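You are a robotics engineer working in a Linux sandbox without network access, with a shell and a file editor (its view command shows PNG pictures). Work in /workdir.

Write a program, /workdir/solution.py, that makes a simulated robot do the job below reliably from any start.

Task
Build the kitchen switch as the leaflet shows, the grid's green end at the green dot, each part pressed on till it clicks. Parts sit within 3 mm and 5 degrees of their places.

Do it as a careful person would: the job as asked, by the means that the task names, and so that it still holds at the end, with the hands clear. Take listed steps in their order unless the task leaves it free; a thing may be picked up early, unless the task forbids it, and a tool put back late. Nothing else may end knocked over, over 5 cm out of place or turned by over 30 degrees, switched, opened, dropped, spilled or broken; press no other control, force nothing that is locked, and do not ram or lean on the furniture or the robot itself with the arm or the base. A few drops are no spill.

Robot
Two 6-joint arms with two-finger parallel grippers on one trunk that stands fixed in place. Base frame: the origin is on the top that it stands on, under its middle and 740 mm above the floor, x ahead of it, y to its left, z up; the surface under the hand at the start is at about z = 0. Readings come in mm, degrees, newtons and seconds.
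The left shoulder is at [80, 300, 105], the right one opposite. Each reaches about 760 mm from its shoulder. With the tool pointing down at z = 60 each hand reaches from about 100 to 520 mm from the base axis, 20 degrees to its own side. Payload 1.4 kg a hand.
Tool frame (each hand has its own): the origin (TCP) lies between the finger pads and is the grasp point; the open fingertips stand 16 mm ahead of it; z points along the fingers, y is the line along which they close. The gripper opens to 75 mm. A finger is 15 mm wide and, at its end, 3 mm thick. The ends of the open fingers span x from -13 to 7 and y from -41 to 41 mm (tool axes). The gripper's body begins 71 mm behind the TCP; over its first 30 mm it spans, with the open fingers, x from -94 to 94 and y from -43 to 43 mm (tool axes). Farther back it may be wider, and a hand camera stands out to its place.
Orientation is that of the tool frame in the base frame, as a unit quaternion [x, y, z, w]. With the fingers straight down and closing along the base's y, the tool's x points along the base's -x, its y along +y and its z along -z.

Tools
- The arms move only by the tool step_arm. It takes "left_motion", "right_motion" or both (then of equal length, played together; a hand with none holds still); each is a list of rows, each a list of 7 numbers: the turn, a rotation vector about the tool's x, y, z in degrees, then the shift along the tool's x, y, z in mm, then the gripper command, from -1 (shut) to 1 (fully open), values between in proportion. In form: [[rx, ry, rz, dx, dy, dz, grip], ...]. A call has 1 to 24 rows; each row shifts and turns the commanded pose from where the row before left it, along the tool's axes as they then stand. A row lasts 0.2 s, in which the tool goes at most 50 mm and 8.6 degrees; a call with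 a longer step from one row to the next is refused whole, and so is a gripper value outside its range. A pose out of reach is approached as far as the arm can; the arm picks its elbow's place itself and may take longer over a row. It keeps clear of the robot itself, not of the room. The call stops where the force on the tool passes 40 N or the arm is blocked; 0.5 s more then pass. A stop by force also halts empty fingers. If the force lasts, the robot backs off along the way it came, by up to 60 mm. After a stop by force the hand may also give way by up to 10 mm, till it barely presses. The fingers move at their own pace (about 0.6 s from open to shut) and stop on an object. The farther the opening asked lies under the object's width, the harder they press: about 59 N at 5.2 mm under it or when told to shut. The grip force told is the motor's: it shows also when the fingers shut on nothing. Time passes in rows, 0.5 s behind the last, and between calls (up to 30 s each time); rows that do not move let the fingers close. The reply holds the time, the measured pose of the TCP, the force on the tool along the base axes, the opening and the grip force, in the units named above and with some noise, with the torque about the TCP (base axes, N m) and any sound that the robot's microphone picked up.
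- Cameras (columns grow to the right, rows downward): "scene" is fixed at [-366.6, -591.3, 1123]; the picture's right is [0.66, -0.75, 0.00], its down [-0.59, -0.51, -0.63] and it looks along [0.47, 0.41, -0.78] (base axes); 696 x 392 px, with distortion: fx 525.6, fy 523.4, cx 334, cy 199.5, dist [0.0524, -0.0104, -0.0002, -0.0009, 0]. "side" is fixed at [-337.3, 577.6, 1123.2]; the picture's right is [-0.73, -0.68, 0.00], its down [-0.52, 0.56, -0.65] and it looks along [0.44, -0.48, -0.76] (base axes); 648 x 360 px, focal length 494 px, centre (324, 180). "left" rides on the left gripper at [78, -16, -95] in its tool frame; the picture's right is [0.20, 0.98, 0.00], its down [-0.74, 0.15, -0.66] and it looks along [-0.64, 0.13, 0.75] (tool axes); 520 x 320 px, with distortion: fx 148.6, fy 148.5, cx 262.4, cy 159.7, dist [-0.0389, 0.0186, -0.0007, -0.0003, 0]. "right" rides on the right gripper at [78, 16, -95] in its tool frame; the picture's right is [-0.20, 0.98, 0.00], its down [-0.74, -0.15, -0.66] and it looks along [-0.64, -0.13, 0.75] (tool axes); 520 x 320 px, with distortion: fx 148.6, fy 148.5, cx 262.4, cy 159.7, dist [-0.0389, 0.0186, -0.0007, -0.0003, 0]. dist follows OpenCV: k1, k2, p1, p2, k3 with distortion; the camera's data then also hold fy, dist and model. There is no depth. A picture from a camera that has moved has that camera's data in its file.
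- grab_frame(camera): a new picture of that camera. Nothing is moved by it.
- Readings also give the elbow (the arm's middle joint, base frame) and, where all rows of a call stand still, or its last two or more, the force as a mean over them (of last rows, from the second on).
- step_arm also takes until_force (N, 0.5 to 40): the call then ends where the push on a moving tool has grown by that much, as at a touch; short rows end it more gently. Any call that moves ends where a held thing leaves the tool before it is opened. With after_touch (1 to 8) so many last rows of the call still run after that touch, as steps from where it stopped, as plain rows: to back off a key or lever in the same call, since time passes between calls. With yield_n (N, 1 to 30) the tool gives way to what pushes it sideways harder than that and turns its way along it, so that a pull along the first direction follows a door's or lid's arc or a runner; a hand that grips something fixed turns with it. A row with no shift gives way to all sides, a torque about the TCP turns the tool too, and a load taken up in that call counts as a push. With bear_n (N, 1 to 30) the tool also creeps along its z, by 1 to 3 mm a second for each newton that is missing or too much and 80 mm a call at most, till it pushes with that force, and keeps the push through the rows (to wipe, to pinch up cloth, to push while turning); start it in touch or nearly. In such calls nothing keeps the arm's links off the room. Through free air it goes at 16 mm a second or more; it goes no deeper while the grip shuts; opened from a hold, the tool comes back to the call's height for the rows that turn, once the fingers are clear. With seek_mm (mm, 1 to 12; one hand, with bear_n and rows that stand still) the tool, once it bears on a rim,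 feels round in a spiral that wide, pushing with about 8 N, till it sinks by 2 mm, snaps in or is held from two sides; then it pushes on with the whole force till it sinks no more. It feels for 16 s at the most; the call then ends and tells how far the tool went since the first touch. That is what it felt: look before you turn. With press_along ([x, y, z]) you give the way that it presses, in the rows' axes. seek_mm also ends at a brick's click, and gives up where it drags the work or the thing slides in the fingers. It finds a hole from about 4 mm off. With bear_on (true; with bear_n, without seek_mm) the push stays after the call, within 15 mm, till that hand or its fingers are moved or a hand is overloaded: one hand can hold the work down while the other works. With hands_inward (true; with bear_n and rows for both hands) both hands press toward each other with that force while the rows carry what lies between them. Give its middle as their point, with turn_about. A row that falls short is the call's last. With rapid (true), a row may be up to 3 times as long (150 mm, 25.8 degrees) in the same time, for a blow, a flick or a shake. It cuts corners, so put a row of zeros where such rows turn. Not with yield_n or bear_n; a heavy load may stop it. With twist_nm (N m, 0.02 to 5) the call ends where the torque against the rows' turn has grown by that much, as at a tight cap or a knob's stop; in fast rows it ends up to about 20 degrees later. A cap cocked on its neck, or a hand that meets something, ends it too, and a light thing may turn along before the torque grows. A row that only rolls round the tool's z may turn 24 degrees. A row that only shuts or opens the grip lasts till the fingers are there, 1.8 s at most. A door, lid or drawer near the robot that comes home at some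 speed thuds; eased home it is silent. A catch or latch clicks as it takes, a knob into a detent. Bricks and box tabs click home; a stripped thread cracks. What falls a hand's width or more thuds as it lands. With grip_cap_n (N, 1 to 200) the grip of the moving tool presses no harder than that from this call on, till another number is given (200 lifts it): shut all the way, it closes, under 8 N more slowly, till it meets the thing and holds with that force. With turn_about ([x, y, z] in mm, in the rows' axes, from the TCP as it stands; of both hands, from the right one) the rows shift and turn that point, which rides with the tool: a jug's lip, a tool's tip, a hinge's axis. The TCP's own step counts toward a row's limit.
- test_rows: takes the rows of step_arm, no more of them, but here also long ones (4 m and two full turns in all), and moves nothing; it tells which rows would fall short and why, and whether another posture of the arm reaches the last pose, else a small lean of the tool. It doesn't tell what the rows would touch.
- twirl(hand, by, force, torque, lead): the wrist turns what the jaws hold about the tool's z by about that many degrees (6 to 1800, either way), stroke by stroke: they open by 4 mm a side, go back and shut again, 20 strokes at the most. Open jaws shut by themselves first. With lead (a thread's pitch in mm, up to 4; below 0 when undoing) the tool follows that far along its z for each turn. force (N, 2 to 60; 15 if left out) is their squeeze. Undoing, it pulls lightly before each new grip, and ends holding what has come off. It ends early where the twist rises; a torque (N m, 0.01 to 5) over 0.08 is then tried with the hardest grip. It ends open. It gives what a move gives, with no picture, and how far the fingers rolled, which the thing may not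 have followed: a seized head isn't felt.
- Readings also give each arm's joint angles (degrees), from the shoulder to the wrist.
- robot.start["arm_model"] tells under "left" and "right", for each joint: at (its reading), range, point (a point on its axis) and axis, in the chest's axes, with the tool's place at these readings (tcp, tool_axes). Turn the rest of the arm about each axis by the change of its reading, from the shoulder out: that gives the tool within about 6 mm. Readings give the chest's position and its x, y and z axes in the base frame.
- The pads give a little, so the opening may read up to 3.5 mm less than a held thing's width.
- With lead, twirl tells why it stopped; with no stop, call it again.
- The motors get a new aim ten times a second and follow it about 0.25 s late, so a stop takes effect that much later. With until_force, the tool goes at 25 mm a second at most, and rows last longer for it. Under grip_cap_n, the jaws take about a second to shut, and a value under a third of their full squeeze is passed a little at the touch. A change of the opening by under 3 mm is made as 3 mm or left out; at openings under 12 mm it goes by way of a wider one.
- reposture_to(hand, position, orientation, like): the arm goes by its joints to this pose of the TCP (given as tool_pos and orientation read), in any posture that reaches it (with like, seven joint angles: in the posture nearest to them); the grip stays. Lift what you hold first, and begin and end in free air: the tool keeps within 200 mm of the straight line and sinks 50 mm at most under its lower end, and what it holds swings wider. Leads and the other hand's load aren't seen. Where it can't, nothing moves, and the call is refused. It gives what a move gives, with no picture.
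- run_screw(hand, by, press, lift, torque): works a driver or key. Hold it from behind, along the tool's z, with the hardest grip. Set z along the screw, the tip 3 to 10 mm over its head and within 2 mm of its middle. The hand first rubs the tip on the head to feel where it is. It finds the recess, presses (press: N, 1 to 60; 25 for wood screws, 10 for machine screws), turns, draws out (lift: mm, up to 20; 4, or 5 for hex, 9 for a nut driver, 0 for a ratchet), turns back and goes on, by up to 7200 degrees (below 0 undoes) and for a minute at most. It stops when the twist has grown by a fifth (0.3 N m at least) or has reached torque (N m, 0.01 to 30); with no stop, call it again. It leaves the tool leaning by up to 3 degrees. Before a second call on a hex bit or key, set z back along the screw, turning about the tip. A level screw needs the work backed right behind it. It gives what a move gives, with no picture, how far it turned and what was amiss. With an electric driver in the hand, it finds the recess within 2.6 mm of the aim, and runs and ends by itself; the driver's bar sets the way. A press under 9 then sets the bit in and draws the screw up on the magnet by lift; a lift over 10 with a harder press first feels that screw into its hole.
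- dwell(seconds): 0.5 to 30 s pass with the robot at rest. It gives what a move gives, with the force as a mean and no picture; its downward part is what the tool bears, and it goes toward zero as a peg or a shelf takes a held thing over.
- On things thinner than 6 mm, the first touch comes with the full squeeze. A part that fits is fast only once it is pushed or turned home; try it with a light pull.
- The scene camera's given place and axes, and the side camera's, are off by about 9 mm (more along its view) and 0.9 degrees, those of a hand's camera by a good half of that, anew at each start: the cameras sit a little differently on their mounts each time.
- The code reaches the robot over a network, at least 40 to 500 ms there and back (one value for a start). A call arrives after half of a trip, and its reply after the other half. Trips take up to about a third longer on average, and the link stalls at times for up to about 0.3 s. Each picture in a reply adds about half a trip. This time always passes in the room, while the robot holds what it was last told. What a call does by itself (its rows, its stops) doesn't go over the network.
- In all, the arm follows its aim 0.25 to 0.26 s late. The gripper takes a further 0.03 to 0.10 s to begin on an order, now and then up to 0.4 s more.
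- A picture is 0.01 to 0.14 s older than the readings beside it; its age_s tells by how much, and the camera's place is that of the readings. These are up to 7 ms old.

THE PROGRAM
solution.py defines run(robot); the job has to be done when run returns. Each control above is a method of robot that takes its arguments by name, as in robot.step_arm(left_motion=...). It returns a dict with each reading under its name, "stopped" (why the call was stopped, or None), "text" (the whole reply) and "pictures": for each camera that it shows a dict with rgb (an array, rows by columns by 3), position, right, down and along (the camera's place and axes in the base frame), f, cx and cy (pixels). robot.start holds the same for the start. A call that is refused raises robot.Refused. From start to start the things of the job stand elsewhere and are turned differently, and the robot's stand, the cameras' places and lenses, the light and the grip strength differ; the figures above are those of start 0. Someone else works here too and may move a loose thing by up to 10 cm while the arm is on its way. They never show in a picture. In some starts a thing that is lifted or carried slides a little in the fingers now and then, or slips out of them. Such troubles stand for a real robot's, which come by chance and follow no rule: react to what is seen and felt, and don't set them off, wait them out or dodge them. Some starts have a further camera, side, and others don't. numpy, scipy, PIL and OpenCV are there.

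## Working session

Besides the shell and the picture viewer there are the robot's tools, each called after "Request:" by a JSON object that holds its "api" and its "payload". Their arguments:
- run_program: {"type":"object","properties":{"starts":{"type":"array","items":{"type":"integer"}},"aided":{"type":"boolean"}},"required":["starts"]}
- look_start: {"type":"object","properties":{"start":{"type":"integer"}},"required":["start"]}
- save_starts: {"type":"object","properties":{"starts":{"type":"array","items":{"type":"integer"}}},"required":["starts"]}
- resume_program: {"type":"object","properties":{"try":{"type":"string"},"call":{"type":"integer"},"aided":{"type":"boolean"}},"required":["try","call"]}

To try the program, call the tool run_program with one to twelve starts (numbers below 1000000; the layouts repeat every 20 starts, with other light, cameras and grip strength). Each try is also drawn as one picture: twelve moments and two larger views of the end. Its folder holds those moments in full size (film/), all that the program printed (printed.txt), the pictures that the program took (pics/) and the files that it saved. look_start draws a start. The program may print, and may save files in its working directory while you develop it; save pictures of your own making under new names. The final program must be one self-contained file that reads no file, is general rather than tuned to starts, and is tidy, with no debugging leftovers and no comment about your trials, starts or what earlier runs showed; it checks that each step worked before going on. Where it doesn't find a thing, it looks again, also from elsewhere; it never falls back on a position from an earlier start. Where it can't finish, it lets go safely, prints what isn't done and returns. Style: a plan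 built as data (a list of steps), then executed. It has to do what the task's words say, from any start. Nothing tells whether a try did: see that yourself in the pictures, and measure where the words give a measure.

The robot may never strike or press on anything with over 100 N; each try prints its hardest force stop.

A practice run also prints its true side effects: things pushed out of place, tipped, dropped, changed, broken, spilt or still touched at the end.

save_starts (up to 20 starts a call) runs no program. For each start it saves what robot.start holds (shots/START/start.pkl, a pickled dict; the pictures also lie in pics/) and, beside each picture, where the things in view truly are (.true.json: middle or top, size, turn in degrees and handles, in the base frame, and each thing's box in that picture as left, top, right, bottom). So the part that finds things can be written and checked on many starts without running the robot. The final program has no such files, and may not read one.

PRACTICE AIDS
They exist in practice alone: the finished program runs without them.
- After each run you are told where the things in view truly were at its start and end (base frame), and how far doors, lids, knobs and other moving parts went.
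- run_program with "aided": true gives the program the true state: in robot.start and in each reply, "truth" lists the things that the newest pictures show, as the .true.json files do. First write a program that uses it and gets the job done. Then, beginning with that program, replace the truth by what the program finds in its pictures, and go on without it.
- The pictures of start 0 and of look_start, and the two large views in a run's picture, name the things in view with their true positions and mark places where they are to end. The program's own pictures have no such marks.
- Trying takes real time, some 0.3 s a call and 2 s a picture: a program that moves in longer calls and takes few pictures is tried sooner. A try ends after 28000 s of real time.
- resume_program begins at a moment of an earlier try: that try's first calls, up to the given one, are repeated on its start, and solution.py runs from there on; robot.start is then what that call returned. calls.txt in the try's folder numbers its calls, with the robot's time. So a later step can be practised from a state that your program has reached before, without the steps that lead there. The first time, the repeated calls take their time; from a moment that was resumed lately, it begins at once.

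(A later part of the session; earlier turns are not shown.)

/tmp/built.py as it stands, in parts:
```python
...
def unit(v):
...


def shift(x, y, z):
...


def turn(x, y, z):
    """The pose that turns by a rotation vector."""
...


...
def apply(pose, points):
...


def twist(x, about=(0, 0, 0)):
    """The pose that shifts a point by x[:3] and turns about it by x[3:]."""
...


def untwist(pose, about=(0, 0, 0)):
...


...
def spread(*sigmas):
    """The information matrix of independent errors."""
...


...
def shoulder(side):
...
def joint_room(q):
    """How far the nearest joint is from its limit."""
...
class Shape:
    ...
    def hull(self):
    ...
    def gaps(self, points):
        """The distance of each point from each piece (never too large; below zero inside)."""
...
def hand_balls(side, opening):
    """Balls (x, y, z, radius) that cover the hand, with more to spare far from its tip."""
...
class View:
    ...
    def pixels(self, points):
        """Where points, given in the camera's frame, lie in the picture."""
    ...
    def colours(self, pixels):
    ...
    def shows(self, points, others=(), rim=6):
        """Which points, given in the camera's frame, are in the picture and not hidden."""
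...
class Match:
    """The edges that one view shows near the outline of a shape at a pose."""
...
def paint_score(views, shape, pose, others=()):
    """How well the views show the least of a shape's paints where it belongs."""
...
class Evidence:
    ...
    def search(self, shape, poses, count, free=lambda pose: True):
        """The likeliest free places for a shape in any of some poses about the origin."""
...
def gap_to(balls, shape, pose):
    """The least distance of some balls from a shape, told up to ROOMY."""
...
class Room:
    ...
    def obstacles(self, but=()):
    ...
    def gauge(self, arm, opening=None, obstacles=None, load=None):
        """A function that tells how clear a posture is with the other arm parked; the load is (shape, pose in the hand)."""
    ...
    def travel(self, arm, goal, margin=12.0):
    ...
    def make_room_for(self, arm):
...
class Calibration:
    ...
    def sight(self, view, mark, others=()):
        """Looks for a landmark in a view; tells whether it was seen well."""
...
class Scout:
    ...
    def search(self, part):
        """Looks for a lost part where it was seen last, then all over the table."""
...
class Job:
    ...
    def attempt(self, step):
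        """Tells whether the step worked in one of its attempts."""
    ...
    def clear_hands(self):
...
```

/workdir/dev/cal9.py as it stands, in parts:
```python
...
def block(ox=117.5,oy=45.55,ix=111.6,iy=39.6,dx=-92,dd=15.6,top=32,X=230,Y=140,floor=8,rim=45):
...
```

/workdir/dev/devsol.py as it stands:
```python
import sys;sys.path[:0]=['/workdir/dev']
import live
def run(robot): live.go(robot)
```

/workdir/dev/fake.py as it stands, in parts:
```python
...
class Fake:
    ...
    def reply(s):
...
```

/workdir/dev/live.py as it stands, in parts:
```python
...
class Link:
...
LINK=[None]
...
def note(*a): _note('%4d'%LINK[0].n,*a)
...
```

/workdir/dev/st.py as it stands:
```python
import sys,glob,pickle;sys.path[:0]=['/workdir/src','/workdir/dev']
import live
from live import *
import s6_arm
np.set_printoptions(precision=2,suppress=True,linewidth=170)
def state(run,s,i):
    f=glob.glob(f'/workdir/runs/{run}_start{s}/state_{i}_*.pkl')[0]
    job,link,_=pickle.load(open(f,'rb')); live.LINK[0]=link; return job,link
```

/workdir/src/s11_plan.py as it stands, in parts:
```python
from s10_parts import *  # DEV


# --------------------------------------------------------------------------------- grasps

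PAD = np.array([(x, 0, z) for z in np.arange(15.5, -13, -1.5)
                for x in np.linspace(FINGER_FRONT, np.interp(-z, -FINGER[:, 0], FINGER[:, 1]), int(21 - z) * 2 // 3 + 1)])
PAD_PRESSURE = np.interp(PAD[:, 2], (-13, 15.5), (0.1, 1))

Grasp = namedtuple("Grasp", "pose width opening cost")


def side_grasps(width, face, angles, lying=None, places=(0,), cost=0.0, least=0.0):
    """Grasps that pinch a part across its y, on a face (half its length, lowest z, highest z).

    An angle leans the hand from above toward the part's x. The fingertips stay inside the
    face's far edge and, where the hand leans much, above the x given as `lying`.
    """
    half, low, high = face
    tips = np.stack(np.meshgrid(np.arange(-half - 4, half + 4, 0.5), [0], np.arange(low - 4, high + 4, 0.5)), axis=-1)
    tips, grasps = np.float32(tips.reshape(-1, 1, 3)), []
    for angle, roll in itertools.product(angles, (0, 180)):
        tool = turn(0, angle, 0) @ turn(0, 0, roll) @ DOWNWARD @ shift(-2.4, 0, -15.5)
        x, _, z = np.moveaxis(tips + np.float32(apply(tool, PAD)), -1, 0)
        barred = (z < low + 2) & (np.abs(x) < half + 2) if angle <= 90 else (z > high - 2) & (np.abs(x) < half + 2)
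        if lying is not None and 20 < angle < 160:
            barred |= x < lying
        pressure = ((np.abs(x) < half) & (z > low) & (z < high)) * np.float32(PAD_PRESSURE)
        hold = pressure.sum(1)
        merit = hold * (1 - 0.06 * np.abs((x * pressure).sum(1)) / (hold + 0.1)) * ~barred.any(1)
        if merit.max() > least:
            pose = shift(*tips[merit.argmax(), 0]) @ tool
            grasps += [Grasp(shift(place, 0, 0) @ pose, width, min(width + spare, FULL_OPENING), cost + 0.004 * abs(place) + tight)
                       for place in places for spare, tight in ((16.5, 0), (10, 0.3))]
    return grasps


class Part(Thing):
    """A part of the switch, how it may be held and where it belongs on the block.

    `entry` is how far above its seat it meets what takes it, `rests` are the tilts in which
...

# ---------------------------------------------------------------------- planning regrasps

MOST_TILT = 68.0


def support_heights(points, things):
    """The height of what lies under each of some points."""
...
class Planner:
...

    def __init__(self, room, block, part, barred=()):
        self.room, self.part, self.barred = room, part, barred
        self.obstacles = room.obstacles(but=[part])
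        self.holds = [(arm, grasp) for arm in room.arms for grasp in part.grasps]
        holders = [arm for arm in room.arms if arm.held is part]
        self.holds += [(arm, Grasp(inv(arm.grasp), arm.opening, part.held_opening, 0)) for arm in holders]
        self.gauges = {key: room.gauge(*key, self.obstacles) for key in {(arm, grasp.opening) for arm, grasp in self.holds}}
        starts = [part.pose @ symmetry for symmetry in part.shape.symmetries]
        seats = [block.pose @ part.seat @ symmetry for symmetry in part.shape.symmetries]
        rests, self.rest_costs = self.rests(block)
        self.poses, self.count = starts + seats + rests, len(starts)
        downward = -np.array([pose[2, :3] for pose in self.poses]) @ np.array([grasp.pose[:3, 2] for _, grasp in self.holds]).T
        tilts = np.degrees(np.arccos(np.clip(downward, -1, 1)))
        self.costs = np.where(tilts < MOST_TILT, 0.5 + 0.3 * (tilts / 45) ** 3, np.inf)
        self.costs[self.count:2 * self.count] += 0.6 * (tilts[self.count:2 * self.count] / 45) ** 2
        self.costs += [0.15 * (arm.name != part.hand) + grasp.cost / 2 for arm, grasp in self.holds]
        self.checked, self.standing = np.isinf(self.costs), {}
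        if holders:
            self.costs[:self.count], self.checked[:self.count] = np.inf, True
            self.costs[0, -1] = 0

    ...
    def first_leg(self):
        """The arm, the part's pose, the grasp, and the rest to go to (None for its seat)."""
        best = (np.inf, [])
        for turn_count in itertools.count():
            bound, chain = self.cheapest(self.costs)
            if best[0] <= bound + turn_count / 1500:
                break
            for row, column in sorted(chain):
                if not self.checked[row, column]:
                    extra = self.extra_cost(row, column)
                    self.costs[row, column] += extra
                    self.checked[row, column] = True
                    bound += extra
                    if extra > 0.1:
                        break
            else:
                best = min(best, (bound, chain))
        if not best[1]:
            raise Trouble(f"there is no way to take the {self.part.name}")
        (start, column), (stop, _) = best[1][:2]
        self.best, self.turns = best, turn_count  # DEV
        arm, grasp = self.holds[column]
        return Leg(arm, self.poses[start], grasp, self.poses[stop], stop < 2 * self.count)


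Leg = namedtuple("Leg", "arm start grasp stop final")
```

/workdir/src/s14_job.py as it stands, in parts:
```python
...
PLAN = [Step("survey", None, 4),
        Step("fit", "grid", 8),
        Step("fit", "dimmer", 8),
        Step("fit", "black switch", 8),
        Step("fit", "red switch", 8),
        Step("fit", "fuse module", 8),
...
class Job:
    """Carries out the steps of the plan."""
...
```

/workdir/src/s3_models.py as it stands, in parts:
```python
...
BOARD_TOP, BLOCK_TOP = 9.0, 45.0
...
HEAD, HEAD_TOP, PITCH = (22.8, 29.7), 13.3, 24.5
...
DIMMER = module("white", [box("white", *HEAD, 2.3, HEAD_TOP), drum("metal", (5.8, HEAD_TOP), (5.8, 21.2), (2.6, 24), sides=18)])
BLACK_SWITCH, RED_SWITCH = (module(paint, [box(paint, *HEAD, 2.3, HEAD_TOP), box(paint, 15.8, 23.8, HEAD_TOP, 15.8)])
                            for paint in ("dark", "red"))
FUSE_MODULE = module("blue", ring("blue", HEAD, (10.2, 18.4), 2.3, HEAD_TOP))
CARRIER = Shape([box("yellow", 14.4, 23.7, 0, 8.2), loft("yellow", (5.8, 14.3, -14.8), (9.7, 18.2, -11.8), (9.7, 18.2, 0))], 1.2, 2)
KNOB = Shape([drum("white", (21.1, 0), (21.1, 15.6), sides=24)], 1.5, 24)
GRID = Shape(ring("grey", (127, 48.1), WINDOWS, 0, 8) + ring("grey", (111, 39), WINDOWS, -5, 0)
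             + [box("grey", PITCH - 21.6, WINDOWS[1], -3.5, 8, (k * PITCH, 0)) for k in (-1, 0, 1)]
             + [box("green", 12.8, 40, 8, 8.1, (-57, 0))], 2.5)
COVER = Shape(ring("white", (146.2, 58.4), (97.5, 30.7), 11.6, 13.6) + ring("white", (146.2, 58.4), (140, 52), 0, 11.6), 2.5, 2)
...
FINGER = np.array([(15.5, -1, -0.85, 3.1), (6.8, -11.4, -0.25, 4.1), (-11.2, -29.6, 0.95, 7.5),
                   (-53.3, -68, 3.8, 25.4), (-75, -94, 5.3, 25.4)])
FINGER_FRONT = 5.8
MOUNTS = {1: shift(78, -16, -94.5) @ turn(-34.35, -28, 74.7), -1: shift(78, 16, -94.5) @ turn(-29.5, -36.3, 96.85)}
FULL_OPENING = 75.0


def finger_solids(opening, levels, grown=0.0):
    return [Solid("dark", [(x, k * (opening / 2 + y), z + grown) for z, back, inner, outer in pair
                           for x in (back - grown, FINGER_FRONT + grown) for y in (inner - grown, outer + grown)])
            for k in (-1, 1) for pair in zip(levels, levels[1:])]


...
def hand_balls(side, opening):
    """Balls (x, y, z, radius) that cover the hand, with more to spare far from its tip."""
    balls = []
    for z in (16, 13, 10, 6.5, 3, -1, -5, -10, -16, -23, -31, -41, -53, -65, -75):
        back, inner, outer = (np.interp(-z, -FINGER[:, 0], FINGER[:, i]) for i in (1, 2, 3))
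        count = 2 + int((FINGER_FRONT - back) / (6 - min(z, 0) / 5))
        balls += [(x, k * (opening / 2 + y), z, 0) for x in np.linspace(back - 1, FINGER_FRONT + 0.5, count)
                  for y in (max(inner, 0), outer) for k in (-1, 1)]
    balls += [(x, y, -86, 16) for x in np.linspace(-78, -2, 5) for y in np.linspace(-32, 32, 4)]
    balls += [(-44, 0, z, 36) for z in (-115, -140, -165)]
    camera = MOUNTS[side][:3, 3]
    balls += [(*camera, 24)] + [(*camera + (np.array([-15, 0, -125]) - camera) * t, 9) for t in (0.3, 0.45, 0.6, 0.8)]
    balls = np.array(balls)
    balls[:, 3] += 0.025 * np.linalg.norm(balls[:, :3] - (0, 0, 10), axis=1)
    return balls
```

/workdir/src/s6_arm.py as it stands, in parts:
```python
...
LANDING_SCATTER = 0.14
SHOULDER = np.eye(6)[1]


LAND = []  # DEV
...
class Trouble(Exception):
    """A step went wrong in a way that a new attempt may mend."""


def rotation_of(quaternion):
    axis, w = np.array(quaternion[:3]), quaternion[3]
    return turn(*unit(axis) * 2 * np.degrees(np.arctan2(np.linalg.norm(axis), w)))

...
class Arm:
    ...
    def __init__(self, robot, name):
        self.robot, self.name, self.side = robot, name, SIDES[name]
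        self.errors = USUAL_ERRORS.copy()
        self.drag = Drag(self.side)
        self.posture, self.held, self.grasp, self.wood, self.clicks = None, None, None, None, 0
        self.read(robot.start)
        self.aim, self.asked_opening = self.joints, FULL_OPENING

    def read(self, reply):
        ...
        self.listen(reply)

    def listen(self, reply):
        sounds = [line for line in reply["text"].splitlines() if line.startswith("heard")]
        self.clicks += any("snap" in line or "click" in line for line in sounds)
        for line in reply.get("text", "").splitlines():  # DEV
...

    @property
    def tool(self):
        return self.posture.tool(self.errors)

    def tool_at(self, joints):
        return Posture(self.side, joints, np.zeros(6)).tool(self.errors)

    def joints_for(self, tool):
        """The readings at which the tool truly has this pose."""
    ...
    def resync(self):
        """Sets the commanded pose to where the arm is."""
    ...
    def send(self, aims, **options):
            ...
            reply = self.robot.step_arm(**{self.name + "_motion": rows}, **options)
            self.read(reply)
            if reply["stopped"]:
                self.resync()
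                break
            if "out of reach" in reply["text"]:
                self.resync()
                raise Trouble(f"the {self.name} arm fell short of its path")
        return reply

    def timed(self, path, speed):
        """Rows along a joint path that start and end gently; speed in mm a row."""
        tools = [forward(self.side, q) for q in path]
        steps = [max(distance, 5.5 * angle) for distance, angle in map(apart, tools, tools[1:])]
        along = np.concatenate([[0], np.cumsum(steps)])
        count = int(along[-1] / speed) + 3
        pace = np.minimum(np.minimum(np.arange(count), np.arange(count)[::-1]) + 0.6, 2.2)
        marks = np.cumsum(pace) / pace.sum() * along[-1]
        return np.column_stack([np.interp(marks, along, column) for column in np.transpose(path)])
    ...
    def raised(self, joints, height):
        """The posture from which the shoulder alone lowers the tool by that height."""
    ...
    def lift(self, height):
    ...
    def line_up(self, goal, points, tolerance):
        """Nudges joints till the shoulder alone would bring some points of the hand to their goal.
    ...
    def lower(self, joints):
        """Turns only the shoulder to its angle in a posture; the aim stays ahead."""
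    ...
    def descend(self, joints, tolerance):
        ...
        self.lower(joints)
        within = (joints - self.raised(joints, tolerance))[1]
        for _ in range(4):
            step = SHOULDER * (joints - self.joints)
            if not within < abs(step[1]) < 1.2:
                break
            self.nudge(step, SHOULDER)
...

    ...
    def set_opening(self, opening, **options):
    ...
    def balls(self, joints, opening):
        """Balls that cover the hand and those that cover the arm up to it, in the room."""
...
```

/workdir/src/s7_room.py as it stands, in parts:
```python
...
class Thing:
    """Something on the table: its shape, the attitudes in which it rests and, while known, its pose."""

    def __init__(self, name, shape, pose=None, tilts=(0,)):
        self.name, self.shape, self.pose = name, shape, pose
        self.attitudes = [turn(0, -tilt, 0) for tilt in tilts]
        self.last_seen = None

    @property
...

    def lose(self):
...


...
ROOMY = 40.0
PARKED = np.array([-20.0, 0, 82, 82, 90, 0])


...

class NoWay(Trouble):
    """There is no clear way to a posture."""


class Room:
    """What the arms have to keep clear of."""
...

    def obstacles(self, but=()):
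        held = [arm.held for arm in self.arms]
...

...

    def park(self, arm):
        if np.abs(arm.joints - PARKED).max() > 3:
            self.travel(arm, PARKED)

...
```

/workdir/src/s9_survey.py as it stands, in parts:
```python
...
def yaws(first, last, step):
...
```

```bash
cd /workdir; cat > dev/probe.py <<'E'
import live
from live import *
np.set_printoptions(precision=2,suppress=True,linewidth=170)
def go(robot):
    link=Link(robot); job=Job(link); live.LINK[0]=link
    job.attempt(PLAN[0]); room=job.room; rng=np.random.default_rng(0)
    for arm in room.arms[::-1]:
      room.make_room_for(arm); arm.set_opening(46)
      for lean in (0,25,35,42,50,58,-50,-64,45,0):
        for k in range(4000):
            tool=shift(rng.uniform(150,480),arm.side*rng.uniform(60,560),0)@turn(0,0,rng.uniform(0,360))@turn(0,-lean,0)@DOWNWARD@shift(*-FINGERTIPS)
            b=hand_balls(arm.side,46); low=(apply(tool,b[:,:3])[:,2]-b[:,3]).min(); tool=shift(0,0,-low)@tool
            q=arm.joints_for(tool)
            if joint_room(q)<6 or not 230<np.linalg.norm((tool[:3,3]-shoulder(arm.side))[:2])<420: continue
            hand,fore,_=arm.balls(q,46)
            if (fore[:,2]-fore[:,3]).min()>25 and min(gap_to(np.vstack([hand,fore]),*o) for o in room.obstacles())>12 and room.gauge(arm)(arm.raised(q,40))>15: break
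        else: note('none',lean); continue
        try:
            room.travel(arm,arm.raised(q,45))
            g=arm.line_up(q,np.array([FINGERTIPS,(-90,0,-75)]),1.5)
            def rep(tag):
                hand=arm.balls(arm.joints,46)[0]; i=(hand[:,2]-hand[:,3]).argmin()
                note(tag,arm.name,'lean %.1f'%np.degrees(np.arcsin(arm.tool[2,0])),'tip %.1f'%apply(arm.tool,FINGERTIPS)[2],'model %.1f'%(hand[i,2]-hand[i,3]),b[i],'corner %.1f'%apply(arm.tool,(-94,0,-71))[2],'lead',arm.aim-arm.joints,'F',arm.force)
            arm.lower(arm.raised(g,-7)); rep('P1')
            arm.lower(arm.raised(arm.joints,-8)); rep('P2')
            arm.lift(50)
        except Trouble as t: note(t)
    job.clear_hands()
E
cat dev/devsol.py; sed 's/import live; live.go(robot)/import probe; probe.go(robot)/; s/import live/import probe/; s/live.go/probe.go/' dev/devsol.py > solution.py; cat solution.py
```

```text
import sys;sys.path[:0]=['/workdir/dev']
import live
def run(robot): live.go(robot)
import sys;sys.path[:0]=['/workdir/dev']
import probe
def run(robot): probe.go(robot)
```

Request:
{"api": "run_program", "payload": {"starts": [8,10], "aided": true}}

```text
start 8: the program ran to its end; ended at 581 s after 207 calls; force stops 0; side effects: none; picture: runs/015_start8/film.png
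truly, at the start (base frame, mm): switch mounting block middle [299.0, -16.0, 23.0], turned 171.0 degrees; switch grid middle [430.0, 181.0, 16.0], turned 100.0 degrees; dimmer module middle [339.0, -276.0, 21.0], turned 117.0 degrees; black switch module middle [271.0, -269.0, 20.0], turned 106.0 degrees; red switch module middle [397.0, -245.0, 20.0], turned -172.0 degrees; fuse module middle [429.0, -305.0, 20.0], turned 98.0 degrees; switch cover plate middle [258.0, 230.0, 16.0], turned -41.0 degrees; fuse carrier middle [335.0, -384.0, 11.0], turned -109.0 degrees; dimmer knob middle [222.0, -247.0, 17.0], turned -112.0 degrees; switch module board middle [329.0, -273.0, 13.0], turned -94.0 degrees; switch frame board middle [330.0, 226.0, 9.0], turned -97.0 degrees; switch leaflet middle [598.0, -40.0, 133.0], turned -88.0 degrees
truly, at the end (base frame, mm): switch mounting block middle [299.0, -16.0, 23.0], turned 171.0 degrees; switch grid middle [430.0, 181.0, 16.0], turned 100.0 degrees; dimmer module middle [339.0, -276.0, 21.0], turned 117.0 degrees; black switch module middle [271.0, -269.0, 20.0], turned 106.0 degrees; red switch module middle [397.0, -245.0, 20.0], turned -172.0 degrees; fuse module middle [429.0, -305.0, 20.0], turned 98.0 degrees; switch cover plate middle [258.0, 230.0, 16.0], turned -41.0 degrees; fuse carrier middle [335.0, -384.0, 11.0], turned -109.0 degrees; dimmer knob middle [222.0, -247.0, 17.0], turned -112.0 degrees; switch module board middle [329.0, -273.0, 13.0], turned -94.0 degrees; switch frame board middle [330.0, 226.0, 9.0], turned -97.0 degrees

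start 10: the program ran to its end; ended at 574 s after 209 calls; force stops 0; side effects: none; picture: runs/015_start10/film.png
truly, at the start (base frame, mm): switch mounting block middle [346.0, -74.0, 23.0], turned 38.0 degrees; switch grid middle [387.0, 172.0, 17.0], turned -79.0 degrees; dimmer module middle [384.0, -428.0, 18.0], turned -88.0 degrees; black switch module middle [327.0, -313.0, 20.0], turned 118.0 degrees; red switch module middle [278.0, -239.0, 20.0], turned 131.0 degrees; fuse module middle [251.0, -411.0, 20.0], turned -127.0 degrees; switch cover plate middle [252.0, 264.0, 16.0], turned -39.0 degrees; fuse carrier middle [401.0, -302.0, 16.0], turned 177.0 degrees; dimmer knob middle [336.0, -231.0, 17.0], turned -54.0 degrees; switch module board middle [346.0, -324.0, 13.0], turned -82.0 degrees; switch frame board middle [318.0, 207.0, 9.0], turned -96.0 degrees; switch leaflet middle [590.0, -80.0, 133.0], turned -90.0 degrees
truly, at the end (base frame, mm): switch mounting block middle [346.0, -74.0, 23.0], turned 38.0 degrees; switch grid middle [387.0, 172.0, 17.0], turned -79.0 degrees; dimmer module middle [384.0, -428.0, 18.0], turned -88.0 degrees; black switch module middle [327.0, -313.0, 20.0], turned 118.0 degrees; red switch module middle [278.0, -239.0, 20.0], turned 131.0 degrees; fuse module middle [251.0, -411.0, 20.0], turned -127.0 degrees; switch cover plate middle [252.0, 264.0, 16.0], turned -39.0 degrees; fuse carrier middle [401.0, -302.0, 16.0], turned 177.0 degrees; dimmer knob middle [336.0, -231.0, 17.0], turned -54.0 degrees; switch module board middle [346.0, -324.0, 13.0], turned -82.0 degrees; switch frame board middle [318.0, 207.0, 9.0], turned -96.0 degrees; switch leaflet middle [590.0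, -80.0, 133.0], turned -90.0 degrees
```

```bash
cd /workdir; for s in 8 10; do grep -E "P2|>>|none" runs/015_start$s/notes.txt | sed -E 's/ +/ /g; s/\[ /[/g; s/ \]/]/g; s/lead.*F/F/' | cut -c1-150; done
```

```text
 116 P2 right lean 0.3 tip 2.9 model 1.2 [-2. 26.1 16. 0.67] corner 88.9 F [-1.7 1. 10.1]
 121 P2 right lean -25.2 tip 3.7 model 0.6 [6.3 -26.1 16. 0.69] corner 123.0 F [-3.8 4. 8.3]
 125 P2 right lean -35.0 tip 5.0 model 1.2 [6.3 -26.1 16. 0.69] corner 131.2 F [-2.3 2.4 9.9]
 129 P2 right lean -42.7 tip 4.7 model 0.7 [6.3 -26.1 16. 0.69] corner 133.6 F [-3.3 1.2 7.1]
 133 P2 right lean -49.7 tip 5.8 model -7.4 [78. 16. -94.5 27.28] corner 135.2 F [-4.3 1.9 6.1]
 137 P2 right lean -58.4 tip 21.6 model -12.2 [78. 16. -94.5 27.28] corner 148.9 F [-1.3 1.8 3.2]
 142 P2 right lean 52.0 tip 35.2 model 10.4 [-95. 48.4 -75. 3.41] corner 12.3 F [-3.6 1.6 9.7]
 146 P2 right lean 65.3 tip 59.5 model 5.2 [-95. -48.4 -75. 3.41] corner 8.1 F [-2.8 1.3 5.]
 152 P2 right lean -45.7 tip 4.7 model 0.2 [78. 16. -94.5 27.28] corner 134.1 F [-4. 1.9 8.2]
 157 P2 right lean 0.6 tip 2.6 model 1.1 [-2. 26.1 16. 0.67] corner 88.1 F [-3.1 0.9 7.4]
 163 P2 left lean 0.3 tip 1.3 model -0.1 [-2. -26.1 16. 0.67] corner 87.3 F [-1.8 -1.2 7.9]
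 167 P2 left lean -24.9 tip 3.4 model 0.4 [6.3 26.1 16. 0.69] corner 122.5 F [-3.5 -3.4 9.]
 171 P2 left lean -34.9 tip 3.3 model -0.3 [6.3 -26.1 16. 0.69] corner 129.4 F [-3.6 -2.5 4.]
 175 P2 left lean -42.3 tip 4.4 model 0.4 [6.3 -26.1 16. 0.69] corner 133.3 F [-3.6 -5. 10.5]
 180 P2 left lean -49.1 tip 5.8 model -6.4 [78. -16. -94.5 27.28] corner 135.3 F [-6.1 -6.2 9.7]
 184 P2 left lean -55.7 tip 16.6 model -11.4 [78. -16. -94.5 27.28] corner 145.0 F [-0.2 -0.7 1.]
 190 P2 left lean 51.0 tip 31.3 model 7.3 [-95. -48.4 -75. 3.41] corner 10.7 F [-2.6 -1. 9.5]
 194 P2 left lean 67.8 tip 63.8 model 4.1 [-95. 48.4 -75. 3.41] corner 7.3 F [-4.7 -1.6 11.3]
 200 P2 left lean -46.7 tip 3.9 model -3.3 [78. -16. -94.5 27.28] corner 133.4 F [-1.2 -4.2 8.4]
 205 P2 left lean 0.2 tip 1.3 model -0.2 [-2. 26.1 16. 0.67] corner 87.5 F [-2.5 -3.4 5.9]
 114 P2 right lean -0.7 tip 3.6 model 1.7 [6.3 26.1 16. 0.69] corner 91.2 F [-2.5 2.4 10.7]
 119 P2 right lean -24.8 tip 4.3 model 1.3 [6.3 -26.1 16. 0.69] corner 123.2 F [-2.9 2.5 7.2]
 123 P2 right lean -34.4 tip 5.6 model 1.6 [6.3 -26.1 16. 0.69] corner 131.4 F [-2.4 2.3 9.4]
 127 P2 right lean -42.6 tip 5.3 model 1.2 [6.3 -26.1 16. 0.69] corner 134.2 F [-3.7 1. 6.8]
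 131 P2 right lean -49.6 tip 6.6 model -6.6 [78. 16. -94.5 27.28] corner 136.0 F [-3.2 2.2 6.6]
 135 P2 right lean -58.1 tip 21.5 model -11.5 [78. 16. -94.5 27.28] corner 149.0 F [-0.2 2.1 3.7]
 141 P2 right lean 51.5 tip 36.3 model 12.1 [-95. 48.4 -75. 3.41] corner 14.7 F [-2.8 3.5 11.7]
 145 P2 right lean 65.9 tip 62.1 model 6.5 [-95. 48.4 -75. 3.41] corner 9.5 F [-3.2 3.6 6.5]
 151 P2 right lean -45.7 tip 6.0 model 1.4 [78. 16. -94.5 27.28] corner 135.4 F [-3.7 0.9 7.9]
 157 P2 right lean 0.1 tip 1.0 model -0.4 [6.3 -26.1 16. 0.69] corner 87.4 F [-2.4 -2.5 7.2]
 164 P2 left lean 0.3 tip 1.9 model 0.6 [-2. -26.1 16. 0.67] corner 87.8 F [-2.7 -0.9 5.8]
 168 P2 left lean -24.8 tip 3.4 model 0.7 [6.3 26.1 16. 0.69] corner 122.3 F [-2.2 -1.7 4.7]
 172 P2 left lean -34.2 tip 4.9 model 1.4 [6.3 -26.1 16. 0.69] corner 130.6 F [-3.7 -4.9 11.2]
 176 P2 left lean -42.0 tip 4.8 model 1.2 [6.3 -26.1 16. 0.69] corner 133.6 F [-4.2 -6.4 11.6]
 181 P2 left lean -49.2 tip 4.1 model -7.9 [78. -16. -94.5 27.28] corner 133.4 F [-4.8 -4.2 9.2]
 185 P2 left lean -56.7 tip 18.4 model -11.0 [78. -16. -94.5 27.28] corner 146.2 F [-0.9 -0.9 0.5]
 190 >> left hand out of reach, approached as far as the arm can: row 1 (row 1: joint 4 at its end (1 is at the shoulder); short by 39.0 mm and 5.0 de
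 195 P2 left lean 69.2 tip 67.5 model 4.3 [-95. -48.4 -75. 3.41] corner 8.0 F [-4.1 -2.1 11.8]
 200 P2 left lean -44.9 tip -10.4 model -15.8 [6.3 -26.1 16. 0.69] corner 118.7 F [-0.5 -0.1 1.5]
 207 P2 left lean -0.5 tip -10.9 model -13.3 [6.3 26.1 16. 0.69] corner 76.3 F [-0.1 -0.4 1.2]
```

```bash
cd /workdir
python3 - <<'E'
import re,glob,numpy as np
num=lambda s:[float(x) for x in re.findall(r'-?\d+\.?\d*(?:e-?\d+)?',s)]
for f in sorted(glob.glob('runs/014_start*/notes.txt')):
    L=open(f).read().splitlines(); part=None; sc={}
    for i,l in enumerate(L):
        if 'STEP fit' in l: part=l.split('fit',1)[1].strip()
        if 'slip?' in l:
            a=num(l); b=num(L[i+1])
            if len(a)<8 or len(b)<9: continue
            sc.setdefault(part,[]).append(b[1])
            if part!='knob' and (a[1]>b[1]*1.15+.01 or b[1]<.15): print(f[14:16],part,int(a[0]),'slip',a[1],np.round(a[2:8],1),'grip',b[1],np.round(b[3:9],1),b[-1])
E
```

```text
1/ grid 139 slip 0.3 [ 0.2 -0.4 -1.3  0.6 -2.4 -0.3] grip 0.21 [-0.5 -0.5 -0.2 -0.2  0.4 -0.2] 47.0
1/ dimmer 468 slip 0.39 [ 2.  -0.1  0.5  0.1 -2.2  0.7] grip 0.29 [ 0.8 -0.1 -0.4  0.4  1.9  0.1] 29.0
10 black switch 311 slip 0.51 [ 1.5  0.7 -3.5  2.6 -0.9 -0.2] grip 0.23 [ 0.5  0.8 -1.6  2.1 -0.8 -0.1] 29.4
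10 red switch 418 slip 0.46 [ 2.9  0.9 -2.6  4.6 -0.   1.3] grip 0.1 [ 0.5  0.6 -0.5  0.1 -0.8  0.1] 29.4
10 red switch 420 slip 0.44 [ 2.8  1.  -2.4  4.9  1.   0.4] grip 0.24 [ 1.3  1.4 -2.   1.5 -1.  -0.3] 29.4
10 cover 635 slip 0.4 [ 0.4  0.1 -3.9 -0.9  0.1 -0.5] grip 0.26 [ 1.1  0.4 -2.   0.2  1.4 -0.8] 56.9
10 cover 638 slip 0.48 [ 0.2 -0.  -3.8 -0.8  0.4 -0.4] grip 0.26 [ 1.4  0.1 -2.5  0.6  0.  -0.4] 56.9
13 grid 136 slip 0.28 [ 0.   0.7  0.1  1.2 -0.4  0.7] grip 0.23 [-0.2  0.5  0.2 -0.5  0.2  0.7] 47.3
13 grid 140 slip 0.06 [ 0.8 -0.5 -1.2  0.5  5.6  1.4] grip 0.03 [ 0.6 -0.5  0.1  0.7  1.4  0.6] 0.0
13 grid 146 slip 0.03 [-1.2  0.2 -0.  -0.   3.6  1.4] grip 0.03 [-0.6  0.4 -0.4 -0.3  1.9  0.5] 0.0
13 grid 343 slip 0.03 [-1.5 -0.1 -0.2 -0.7  1.6 -0. ] grip 0.03 [-0.5 -0.1 -0.6 -0.1  1.4 -0.4] 0.0
13 grid 364 slip 0.02 [-0.8 -0.   2.7 -0.6  2.5  0.6] grip 0.03 [ 0.7 -0.   0.7  0.1  0.4 -0.5] 0.0
3/ black switch 527 slip 0.35 [-3.1  0.4 -1.8  0.4 -1.9 -1.7] grip 0.25 [-0.3  0.1 -0.8  0.3 -1.4 -1. ] 29.0
3/ red switch 611 slip 0.4 [-0.7 -0.1 -4.7 -0.3 -1.2  1.9] grip 0.19 [-0.2 -0.1 -0.7  0.7  1.4  1.1] 28.7
3/ fuse carrier 1112 slip 0.26 [-1.7 -0.4 -0.8  0.2 -6.2 -0. ] grip 0.2 [-0.4 -0.6 -0.5  0.1 -4.2 -0. ] 22.8
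7/ black switch 427 slip 0.51 [ 0.9  0.9 -2.8  2.6 -0.4 -1. ] grip 0.21 [ 0.5  0.8 -1.   1.9 -0.5 -0.7] 29.2
7/ black switch 430 slip 0.44 [ 0.4  0.7 -2.8  2.6 -0.2 -1. ] grip 0.27 [ 0.4  0.7 -1.   2.2 -0.2 -0.9] 29.2
7/ red switch 545 slip 0.11 [ 1.2 -0.6  3.8  1.1  5.8  0.8] grip 0.09 [ 0.7 -0.8  0.4  0.6  2.2  0.9] 0.0
7/ red switch 548 slip 0.08 [ 0.9 -0.2  0.1  0.6  0.4  0.2] grip 0.08 [ 0.8 -0.2 -0.2  0.6  0.5  0.2] 0.0
7/ red switch 575 slip 0.4 [ 2.2 -0.4  3.1  0.7 -4.2 -1. ] grip 0.33 [ 0.6 -0.6  0.4  0.8 -0.8 -0.6] 29.2
8/ black switch 276 slip 0.43 [ 2.2  1.2 -0.6  4.3  1.  -0.3] grip 0.28 [ 1.1  1.1 -0.9  1.8 -1.7  0.3] 29.7
8/ red switch 516 slip 0.39 [-0.3 -0.6 -0.2  1.4  4.6 -0.4] grip 0.33 [ 1.  -0.5  0.2  1.   0.6 -0.2] 29.3
```

```bash
cd /workdir; dev/n 014 13 146 372 "block 0|land|slip" | cut -c1-130 | head -90
```

```text
 146 grasp 0.03 0.68 [-0.61 0.35 -0.39 -0.32 1.89 0.54] 0.0
 146 SEEN [-1.51 -2.07 -4.66 -3.16 0.07 -0.03]
 170 TROUBLE the block is no longer where it was
 170 STEP fit grid
 180 recognised grid 0.05 None
 180 TROUBLE the grid is no longer where it was
 180 STEP fit grid
 198 recognised grid 0.05 None
 215 gone black switch 0.006431322279535371
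 215 recognised grid 0.04 None
 215 recognised black switch 0.10 None
 232 recognised grid 0.01 None
 232 recognised black switch 0.08 None
 249 gone cover 0.0438716974345812
 249 recognised grid 0.02 None
 249 recognised black switch 0.10 None
 249 recognised cover 0.32 (([282.35, 319.94, 16.53]), 2)
 265 recognised grid 0.40 (([406.66, 269.22, 20.31]), 1)
 265 recognised black switch 0.05 None
 275 recognised grid 0.44 (([406.56, 269.25, 20.07]), 1)
 275 plan 1.09 l+0(z13 o64) l+0(z40 o64)
 279 spot 0.32 0.92 [0.01 0.78 -0.46 1.25 0.25 0.23]
 283 spot 0.32 0.93 [0.12 0.94 -0.82 1.65 0.29 0.11]
 283 miss [-0.63 -0.89 0.83]
 284 opening 47.1 48.1
 286 grasp 0.24 0.91 [-0.24 0.37 0.2 0.52 0.09 -0.05] 47.1
 286 plan 0.50 l+6(z50 o64) l+0(z40 o64)
 288 grasp 0.38 0.91 [-0.49 0.29 0.49 0.24 0.68 0.04] 47.1
 305 TROUBLE the block is no longer where it was
 305 STEP fit grid
 305 plan 0.50 l+5(z70 o64) l-1(z40 o64)
 307 grasp 0.38 0.91 [-0.55 0.27 0.53 0.6 0.32 -0.33] 47.1
 324 TROUBLE the block is no longer where it was
 324 STEP fit grid
 324 plan 0.50 l+2(z71 o64) l-1(z40 o64)
 327 grasp 0.43 0.91 [-0.57 0.33 0.5 0.58 0.3 -0.35] 47.1
 340 >> stopped in row 16 (left hand): the held thing left the tool; the commanded pose is now the measured one
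 341 TROUBLE the left arm was stopped on its way: stopped in row 16 (left hand): the held thing left the tool; the commanded pose 
 341 STEP fit grid
 341 plan 0.50 l+4(z69 o64) l-1(z40 o64)
 343 grasp 0.03 0.69 [-0.47 -0.11 -0.62 -0.08 1.41 -0.37] 0.0
 361 TROUBLE the block is no longer where it was
 361 STEP fit grid
 361 plan 0.50 l+4(z70 o64) l-1(z40 o64)
 364 grasp 0.03 0.67 [0.73 -0.02 0.73 0.09 0.38 -0.54] 0.0
```

```bash
cd /workdir; cp -r src /tmp/src_ctx4; python3 - <<'E'
import re
def sub(f,a,b,n=1):
    s=open(f).read(); assert s.count(a)>=1,(f,a); open(f,'w').write(s.replace(a,b) if n==0 else s.replace(a,b,n))
# ---- models
f='src/s3_models.py'
sub(f,'''FINGER_FRONT = 5.8
''','''FINGER_FRONT = 5.8
FINGER_BACK = np.array([(16, -5), (6.8, -12), (-11.2, -30), (-41, -58), (-53, -94)])
''')
sub(f,'''def finger_solids(''','''def finger_back(z):
    """The far x up to which a finger may touch things."""
    return np.interp(-z, -FINGER_BACK[:, 0], FINGER_BACK[:, 1])


def finger_solids(''')
sub(f,'''        back, inner, outer = (np.interp(-z, -FINGER[:, 0], FINGER[:, i]) for i in (1, 2, 3))
        count = 2 + int((FINGER_FRONT - back) / (6 - min(z, 0) / 5))
        balls += [(x, k * (opening / 2 + y), z, 0) for x in np.linspace(back - 1, FINGER_FRONT + 0.5, count)
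                  for y in (max(inner, 0), outer) for k in (-1, 1)]
''','''        inner, outer = (np.interp(-z, -FINGER[:, 0], FINGER[:, i]) for i in (2, 3))
        count = 2 + int((FINGER_FRONT - finger_back(z)) / (6 - min(z, 0) / 5))
        balls += [(x, k * (opening / 2 + y), z, 0) for x in np.linspace(finger_back(z), FINGER_FRONT + 0.5, count)
                  for y in (max(inner, 0), outer) for k in (-1, 1)]
    balls += [(x, y, z, 4) for x in (-90, -74, -58) for y in np.linspace(-40, 40, 7) for z in (-57, -70)]
''')
sub(f,"[(*camera, 24)]","[(*camera, 19)]")
# ---- arm
f='src/s6_arm.py'
sub(f,'''    """A step went wrong in a way that a new attempt may mend."""
''','''    """A step went wrong in a way that a new attempt may mend."""


class NoWay(Trouble):
    """There is no clear way to a posture."""
''')
sub(f,'''        self.posture, self.held, self.grasp, self.wood, self.clicks = None, None, None, None, 0
''','''        self.posture, self.wood, self.clicks = None, None, 0
        self.held, self.grasp, self.held_width = None, None, 0.0
''')
sub(f,'''            self.read(reply)
            if reply["stopped"]:
                self.resync()
                break
            if "out of reach" in reply["text"]:
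                self.resync()
                raise Trouble(f"the {self.name} arm fell short of its path")
        return reply
''','''            self.read(reply)
            if reply["stopped"] or "out of reach" in reply["text"]:
                self.resync()
            self.feel_load()
            if reply["stopped"]:
                break
            if "out of reach" in reply["text"]:
                raise NoWay(f"the {self.name} arm fell short of its path")
        return reply

    def feel_load(self):
        if self.held and self.opening < self.held_width - 6:
            part, self.held = self.held, None
            part.pose = self.tool @ self.grasp
            part.lose()
            raise Trouble(f"the {part.name} slipped out of the fingers")
''')
sub(f,'''        within = (joints - self.raised(joints, tolerance))[1]
        for _ in range(4):
            step = SHOULDER * (joints - self.joints)
            if not within < abs(step[1]) < 1.2:
''','''        per_mm = (joints - self.raised(joints, 1))[1]
        for _ in range(4):
            step = SHOULDER * (joints - self.joints)
            if not tolerance * per_mm < abs(step[1]) < max(1.2, 6 * per_mm):
''')
# ---- room
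f='src/s7_room.py'
sub(f,'''class NoWay(Trouble):
    """There is no clear way to a posture."""


''','')
sub(f,'''    def __init__(self, name, shape, pose=None, tilts=(0,)):
        self.name, self.shape, self.pose = name, shape, pose
        self.attitudes = [turn(0, -tilt, 0) for tilt in tilts]
        self.last_seen = None
''','''    def __init__(self, name, shape, pose=None):
        self.name, self.shape, self.pose, self.last_seen = name, shape, pose, None
''')
sub(f,'''"""Something on the table: its shape, the attitudes in which it rests and, while known, its pose."""''','''"""Something on the table: its shape and, while known, its pose."""''')
sub(f,'''    def obstacles(self, but=()):''','''    @property
    def clicks(self):
        return sum(arm.clicks for arm in self.arms)

    def obstacles(self, but=()):''')
sub(f,'''    def park(self, arm):
        if np.abs(arm.joints - PARKED).max() > 3:
''','''    def back_off(self, arm):
        """Lifts a hand that is close to something."""
        if not arm.parked and self.gauge(arm, load=arm.held and (arm.held.shape, arm.grasp))(arm.joints) < 10:
            arm.lift(40)

    def park(self, arm):
        if not arm.parked:
''')
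sub(f,"PARKED = np.array([-20.0, 0, 82, 82, 90, 0])\n","")
f='src/s6_arm.py'
sub(f,"SHOULDER = np.eye(6)[1]\n","SHOULDER = np.eye(6)[1]\nPARKED = np.array([-20.0, 0, 82, 82, 90, 0])\n")
sub(f,'''    def tool_at(self, joints):''','''    @property
    def parked(self):
        return np.abs(self.joints - PARKED).max() < 3

    def tool_at(self, joints):''')
E
cat > src/s10_parts.py <<'E'
from s9_survey import *  # DEV


# ---------------------------------------------------------------------------- recognising

RESTING = spread(5, 5, 5, 14, 14, 14)
LEAST_MERIT = 0.12
END_OVER_END = twist(np.array([0, 0, 0, 180, 0, 0]), KNOB.middle)


def resting(shape, attitude, support):
    """The pose in which a shape with this attitude has its middle over the origin and touches the support."""
    x, y, _ = apply(attitude, shape.middle)
    return shift(-x, -y, support - apply(attitude, shape.corners)[:, 2].min()) @ attitude


def collide(shape, pose, other_shape, other_pose):
    core = np.vstack([shape.hull.corners * k + shape.middle * (1 - k) for k in (0.3, 0.7)])
    bulk = other_shape if other_shape.radius > 100 else other_shape.hull
    return (bulk.gaps(apply(inv(other_pose) @ pose, core)).min(1) < 0).mean() > 0.2


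def best_views(views, shape, pose, count, others=()):
    """The views that show most of a shape."""
    return sorted(views, key=lambda view: -Match(view, shape, pose, 3, others).weight.sum())[:count]


def search_poses(part, supports):
    step = 15 if part.shape.radius < 40 else 6
    poses = []
    for attitude, support in itertools.product(part.attitudes, supports):
        folds = len(part.shape.symmetries) if abs(attitude[2, 2]) > 0.999 else 1
        poses += [yaw @ resting(part.shape, attitude, support) for yaw in yaws(0, 360 / folds, step)]
    return poses


def bore_vote(views, pose):
    """Above zero where the views show the knob's bore at its foot or none at its top, below zero the other way round."""
    circle = np.array([(np.cos(a), np.sin(a), 0) for a in np.arange(8) * np.pi / 4])
    vote = 0.0
    for view, (sign, height) in itertools.product(views, ((1, 0), (-1, KNOB.size[2]))):
        local = inv(view.pose) @ pose @ shift(0, 0, height)
        facing, spots = sign * unit(local[:3, 3]) @ local[:3, 2], apply(local, np.vstack([1.2 * circle, 6.5 * circle]))
        if facing > 0.5 and view.shows(spots[:8]).all():
            light = view.colours(view.pixels(spots)[None])[0].mean(1)
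            vote += sign * facing ** 2 * np.clip((0.9 - light[:8].mean() / np.median(light[8:])) / 0.1, -1, 2)
            note("    bore", sign, "%.2f %.2f" % (facing, light[:8].mean() / np.median(light[8:])))  # DEV
    return vote


class Sight:
    """A part's best fit from a guess and from some guesses that lean, and its merit by edges and paints."""

    def __init__(self, part, guess, views, others=(), tries=0):
        shape, self.part, self.views = part.shape, part, views
        leans = np.random.default_rng(1).normal(size=(tries, 6)) * (1.5, 1.5, 1.5, *[min(250 / shape.radius, 18)] * 3)
        fit = max((Fit(shape, guess @ twist(x, shape.middle), views, RESTING, NEAR[:-1], others, guess)
                   for x in [np.zeros(6), *leans]), key=lambda fit: fit.score)
        self.pose = fit.pose
        lowest = apply(fit.pose, shape.corners)[:, 2].min()
        self.merit = fit.score * (0.2 + 0.8 * paint_score(views, shape, fit.pose, others)) * (lowest > -5)


def recognise(parts, evidence, supports, others, block):
    """Gives their poses to those of some parts that the evidence shows, the surest first."""
    def free(part, pose):
        return part.in_place(block, pose) or not any(collide(part.shape, pose, *other) for other in others)

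    others, sights = list(others), []
    for part in parts:
        found = evidence.search(part.shape, search_poses(part, supports), 6, lambda pose: free(part, pose))
        guesses = [pose for _, pose in found]
        if part.offered:
            guesses += [block.pose @ shift(0, 0, height) @ part.seat for height in np.arange(0, part.entry, 5)]
        if part.pose is not None:
            guesses.append(part.pose)
            part.lose()
        sights += [Sight(part, pose, best_views(evidence.views, part.shape, pose, 5, others), others) for pose in guesses]
    while sights:
        part = max(sights, key=lambda sight: sight.merit).part
        rivals = sorted((sight for sight in sights if sight.part is part), key=lambda sight: -sight.merit)[:3]
        best = max((Sight(part, rival.pose, rival.views, others, 4) for rival in rivals if rival.merit >= rivals[0].merit / 3),
                   key=lambda sight: sight.merit * free(part, sight.pose))
        part.merit = best.merit  # DEV
        if best.merit > LEAST_MERIT and free(part, best.pose):
            part.pose = best.pose
            others.append((part.shape, part.pose))
        sights = [sight for sight in sights if sight.part is not part and free(sight.part, sight.pose)]
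E
python3 - <<'E'
s=open('/workdir/src/s11_plan.py').read()
head,tail=s.split('# ---------------------------------------------------------------------- planning regrasps')
head='''from s10_parts import *  # DEV


# ----------------------------------------------------------------------- parts and grasps

FINGERTIPS = np.array([2.4, 0, 15.5])
PAD = np.array([(x, 0, z) for z in np.arange(15.5, -13, -1.5)
                for x in np.linspace(FINGER_FRONT, finger_back(z), int(24 - z) * 2 // 3 + 1)])
PAD_PRESSURE = np.interp(PAD[:, 2], (-13, 15.5), (0.1, 1))

Grasp = namedtuple("Grasp", "pose width opening cost")


def side_grasps(width, face, angles, lying=None, places=(0,), cost=0.0, yaw=0):
    """Grasps that pinch a part across its y, on a face (half its length, lowest z, highest z).

    An angle leans the hand from above toward the part's x. The fingertips stay inside the face's
    far edge and, where the hand leans much, above the x given as `lying`. A yaw turns all this.
    """
    half, low, high = face
    tips = np.stack(np.meshgrid(np.arange(1 - half, half - 1, 0.5), [0], np.arange(low - 4, high + 4, 0.5)), axis=-1)
    tips, grasps = np.float32(tips.reshape(-1, 1, 3)), []
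    for angle, roll in itertools.product(angles, (0, 180)):
        tool = turn(0, angle, 0) @ turn(0, 0, roll) @ DOWNWARD @ shift(*-FINGERTIPS)
        x, _, z = np.moveaxis(tips + np.float32(apply(tool, PAD)), -1, 0)
        barred = (z < low + 2 if angle <= 90 else z > high - 2) & (np.abs(x) < half + 2)
        if lying is not None and 20 < angle < 160:
            barred |= x < lying
        pressure = ((np.abs(x) < half) & (z > low) & (z < high)) * np.float32(PAD_PRESSURE)
        hold = pressure.sum(1)
        merit = hold * (1 - 0.06 * np.abs((x * pressure).sum(1)) / (hold + 0.1)) * ~barred.any(1)
        if merit.max() > 3:
            pose = shift(*tips[merit.argmax(), 0]) @ tool
            grasps += [Grasp(turn(0, 0, yaw) @ shift(place, 0, 0) @ pose, width, min(width + spare, FULL_OPENING),
                             cost + 0.004 * abs(place) + tight) for place in places for spare, tight in ((16.5, 0), (10, 0.3))]
    return grasps


class Part(Thing):
    """A part of the switch, how it may lie and be held, and where it belongs on the block.

    `entry` is how far above its seat it meets what takes it, `lies` are the turns in which it may
    be found, `rests` the tilts in which it may be put down on the way, each with a cost, and `tips`
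    the opening and the height at which the fingertips press it.
    """

    def __init__(self, name, shape, seat, entry, grasps, lies, rests, tips, hand):
        super().__init__(name, shape)
        self.seat, self.entry, self.grasps = seat, entry, grasps
        self.attitudes = [turn(*vector) for vector in lies]
        self.rests, self.tips, self.hand = rests, tips, hand
        self.offered = self.fitted = False

    def off_seat(self, block, pose):
        """How far the part is off its seat at a pose: sideways, upward and in angle."""
        offsets = [untwist(inv(block.pose @ self.seat @ symmetry) @ pose) for symmetry in self.shape.symmetries]
        x = min(offsets, key=lambda x: abs(x[5]))
        return np.hypot(x[0], x[1]), x[2], np.linalg.norm(x[3:5] if self.shape is KNOB else x[3:])

    def in_place(self, block, pose):
        """Whether at this pose the part stands in what takes it, so that it only has to be pressed."""
        aside, above, angle = self.off_seat(block, pose)
        return aside < 2.5 + 0.1 * above and -4 < above < self.entry - 1 and angle < min(250 / self.shape.radius, 10)


def make_parts():
    face = (HEAD[0] / 2, 3.3, HEAD_TOP)
    heads = (side_grasps(HEAD[1], face, (0, 15, 25, 35, 42, 50, 58, 66, 76, 87), -7)
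             + side_grasps(HEAD[1], face, (58, 72, 87), 3, cost=0.6)
             + side_grasps(28.1, (10.5, -19, -2.5), (95, 115, 135), -5, cost=0.3)
             + side_grasps(28.1, (10.5, -19, -2.5), (95, 115), 3, cost=0.7)
             + side_grasps(HEAD[0], (HEAD[1] / 2, 0, HEAD_TOP), (25, 40, 55), -8, cost=1.0, yaw=90))
    plate = side_grasps(48.1, (9, 0.3, 8), (0, 20, -20), None, (0, -25, 25))
    shell = side_grasps(58.4, (9, 3, 13.6), (0, 20, -20), None, (0, -25, 25))
    cap = (side_grasps(23.7, (7.2, -0.3, 8.2), (0, 15, 25, 33, 40, 48, 56, 66, 77), -4.5)
           + side_grasps(18.2, (4.9, -12, -1), (115, 135), -4, cost=1.0)
           + side_grasps(14.4, (11.8, -0.3, 8.2), (25, 40, 55), -6, cost=1.0, yaw=90))
    barrel = side_grasps(21.1, (5, 1, 14.6), range(0, 181, 15), -6)
    level, on_head = (0, 0, 0), (180, 0, 0)
    modules = [Part(name, shape, shift((slot - 1.5) * PITCH, 0, BLOCK_TOP + 8), 24, heads,
                    ((0, -87, 0), (76, 0, 0), level, on_head), {0: 0.3, 87: 0.2}, (19, HEAD_TOP + rocker), "right")
               for slot, (name, shape, rocker) in enumerate([("dimmer", DIMMER, 0), ("black switch", BLACK_SWITCH, 2.5),
                                                             ("red switch", RED_SWITCH, 2.5), ("fuse module", FUSE_MODULE, 0)])]
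    on_block, on_module = shift(0, 0, BLOCK_TOP), shift(0, 0, HEAD_TOP)
    return [Part("grid", GRID, on_block, 5, plate, (level,), {0: 0.2}, (36, 8), "left"), *modules,
            Part("cover", COVER, on_block, 10, shell, (level,), {0: 0.2}, (42, 13.6), "left"),
            Part("fuse carrier", CARRIER, modules[3].seat @ on_module, 15, cap,
                 ((0, -77, 0), (77, 0, 0), on_head), {77: 0.2}, (6, 8.2), "right"),
            Part("knob", KNOB, modules[0].seat @ on_module, 10, barrel,
                 (level, (0, -35, 0), (0, -90, 0)), {0: 0.2, 90: 1.5}, (6, 15.6), "right")]


'''
tail=tail.replace('''    def __init__(self, room, block, part, barred=()):''','''    def __init__(self, room, block, part, barred):''')
tail=tail.replace("Grasp(inv(arm.grasp), arm.opening, part.held_opening, 0)","Grasp(inv(arm.grasp), arm.held_width, arm.loose_opening, 0)")
tail=tail.replace('''"""The arm, the part's pose, the grasp, and the rest to go to (None for its seat)."""''','''"""The first leg of the best chain; grasps are checked only when they come up in one."""''')
tail=tail.replace('''

Leg = namedtuple("Leg", "arm start grasp stop final")
''','')
tail=tail.replace("MOST_TILT = 68.0\n",'MOST_TILT = 68.0\n\nLeg = namedtuple("Leg", "arm start grasp stop final")\n')
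open('/workdir/src/s11_plan.py','w').write(head+'# ---------------------------------------------------------------------- planning regrasps'+tail)
s=open('/workdir/src/s6_arm.py').read()
s=s.replace("self.held, self.grasp, self.held_width = None, None, 0.0","self.held, self.grasp, self.held_width, self.loose_opening = None, None, 0.0, FULL_OPENING")
open('/workdir/src/s6_arm.py','w').write(s)
E
python3 dev/g1.py "red switch"; cp v/a.png v/b.png; python3 dev/g1.py "fuse carrier"; python3 -c "
import cv2,numpy as np
a=np.vstack([cv2.imread('/workdir/v/b.png')[:1000],cv2.imread('/workdir/v/a.png')[:800]]); cv2.imwrite('/workdir/v/a.png',cv2.resize(a,None,fx=.66,fy=.66,interpolation=cv2.INTER_AREA))"
```

```text
(no output)
```

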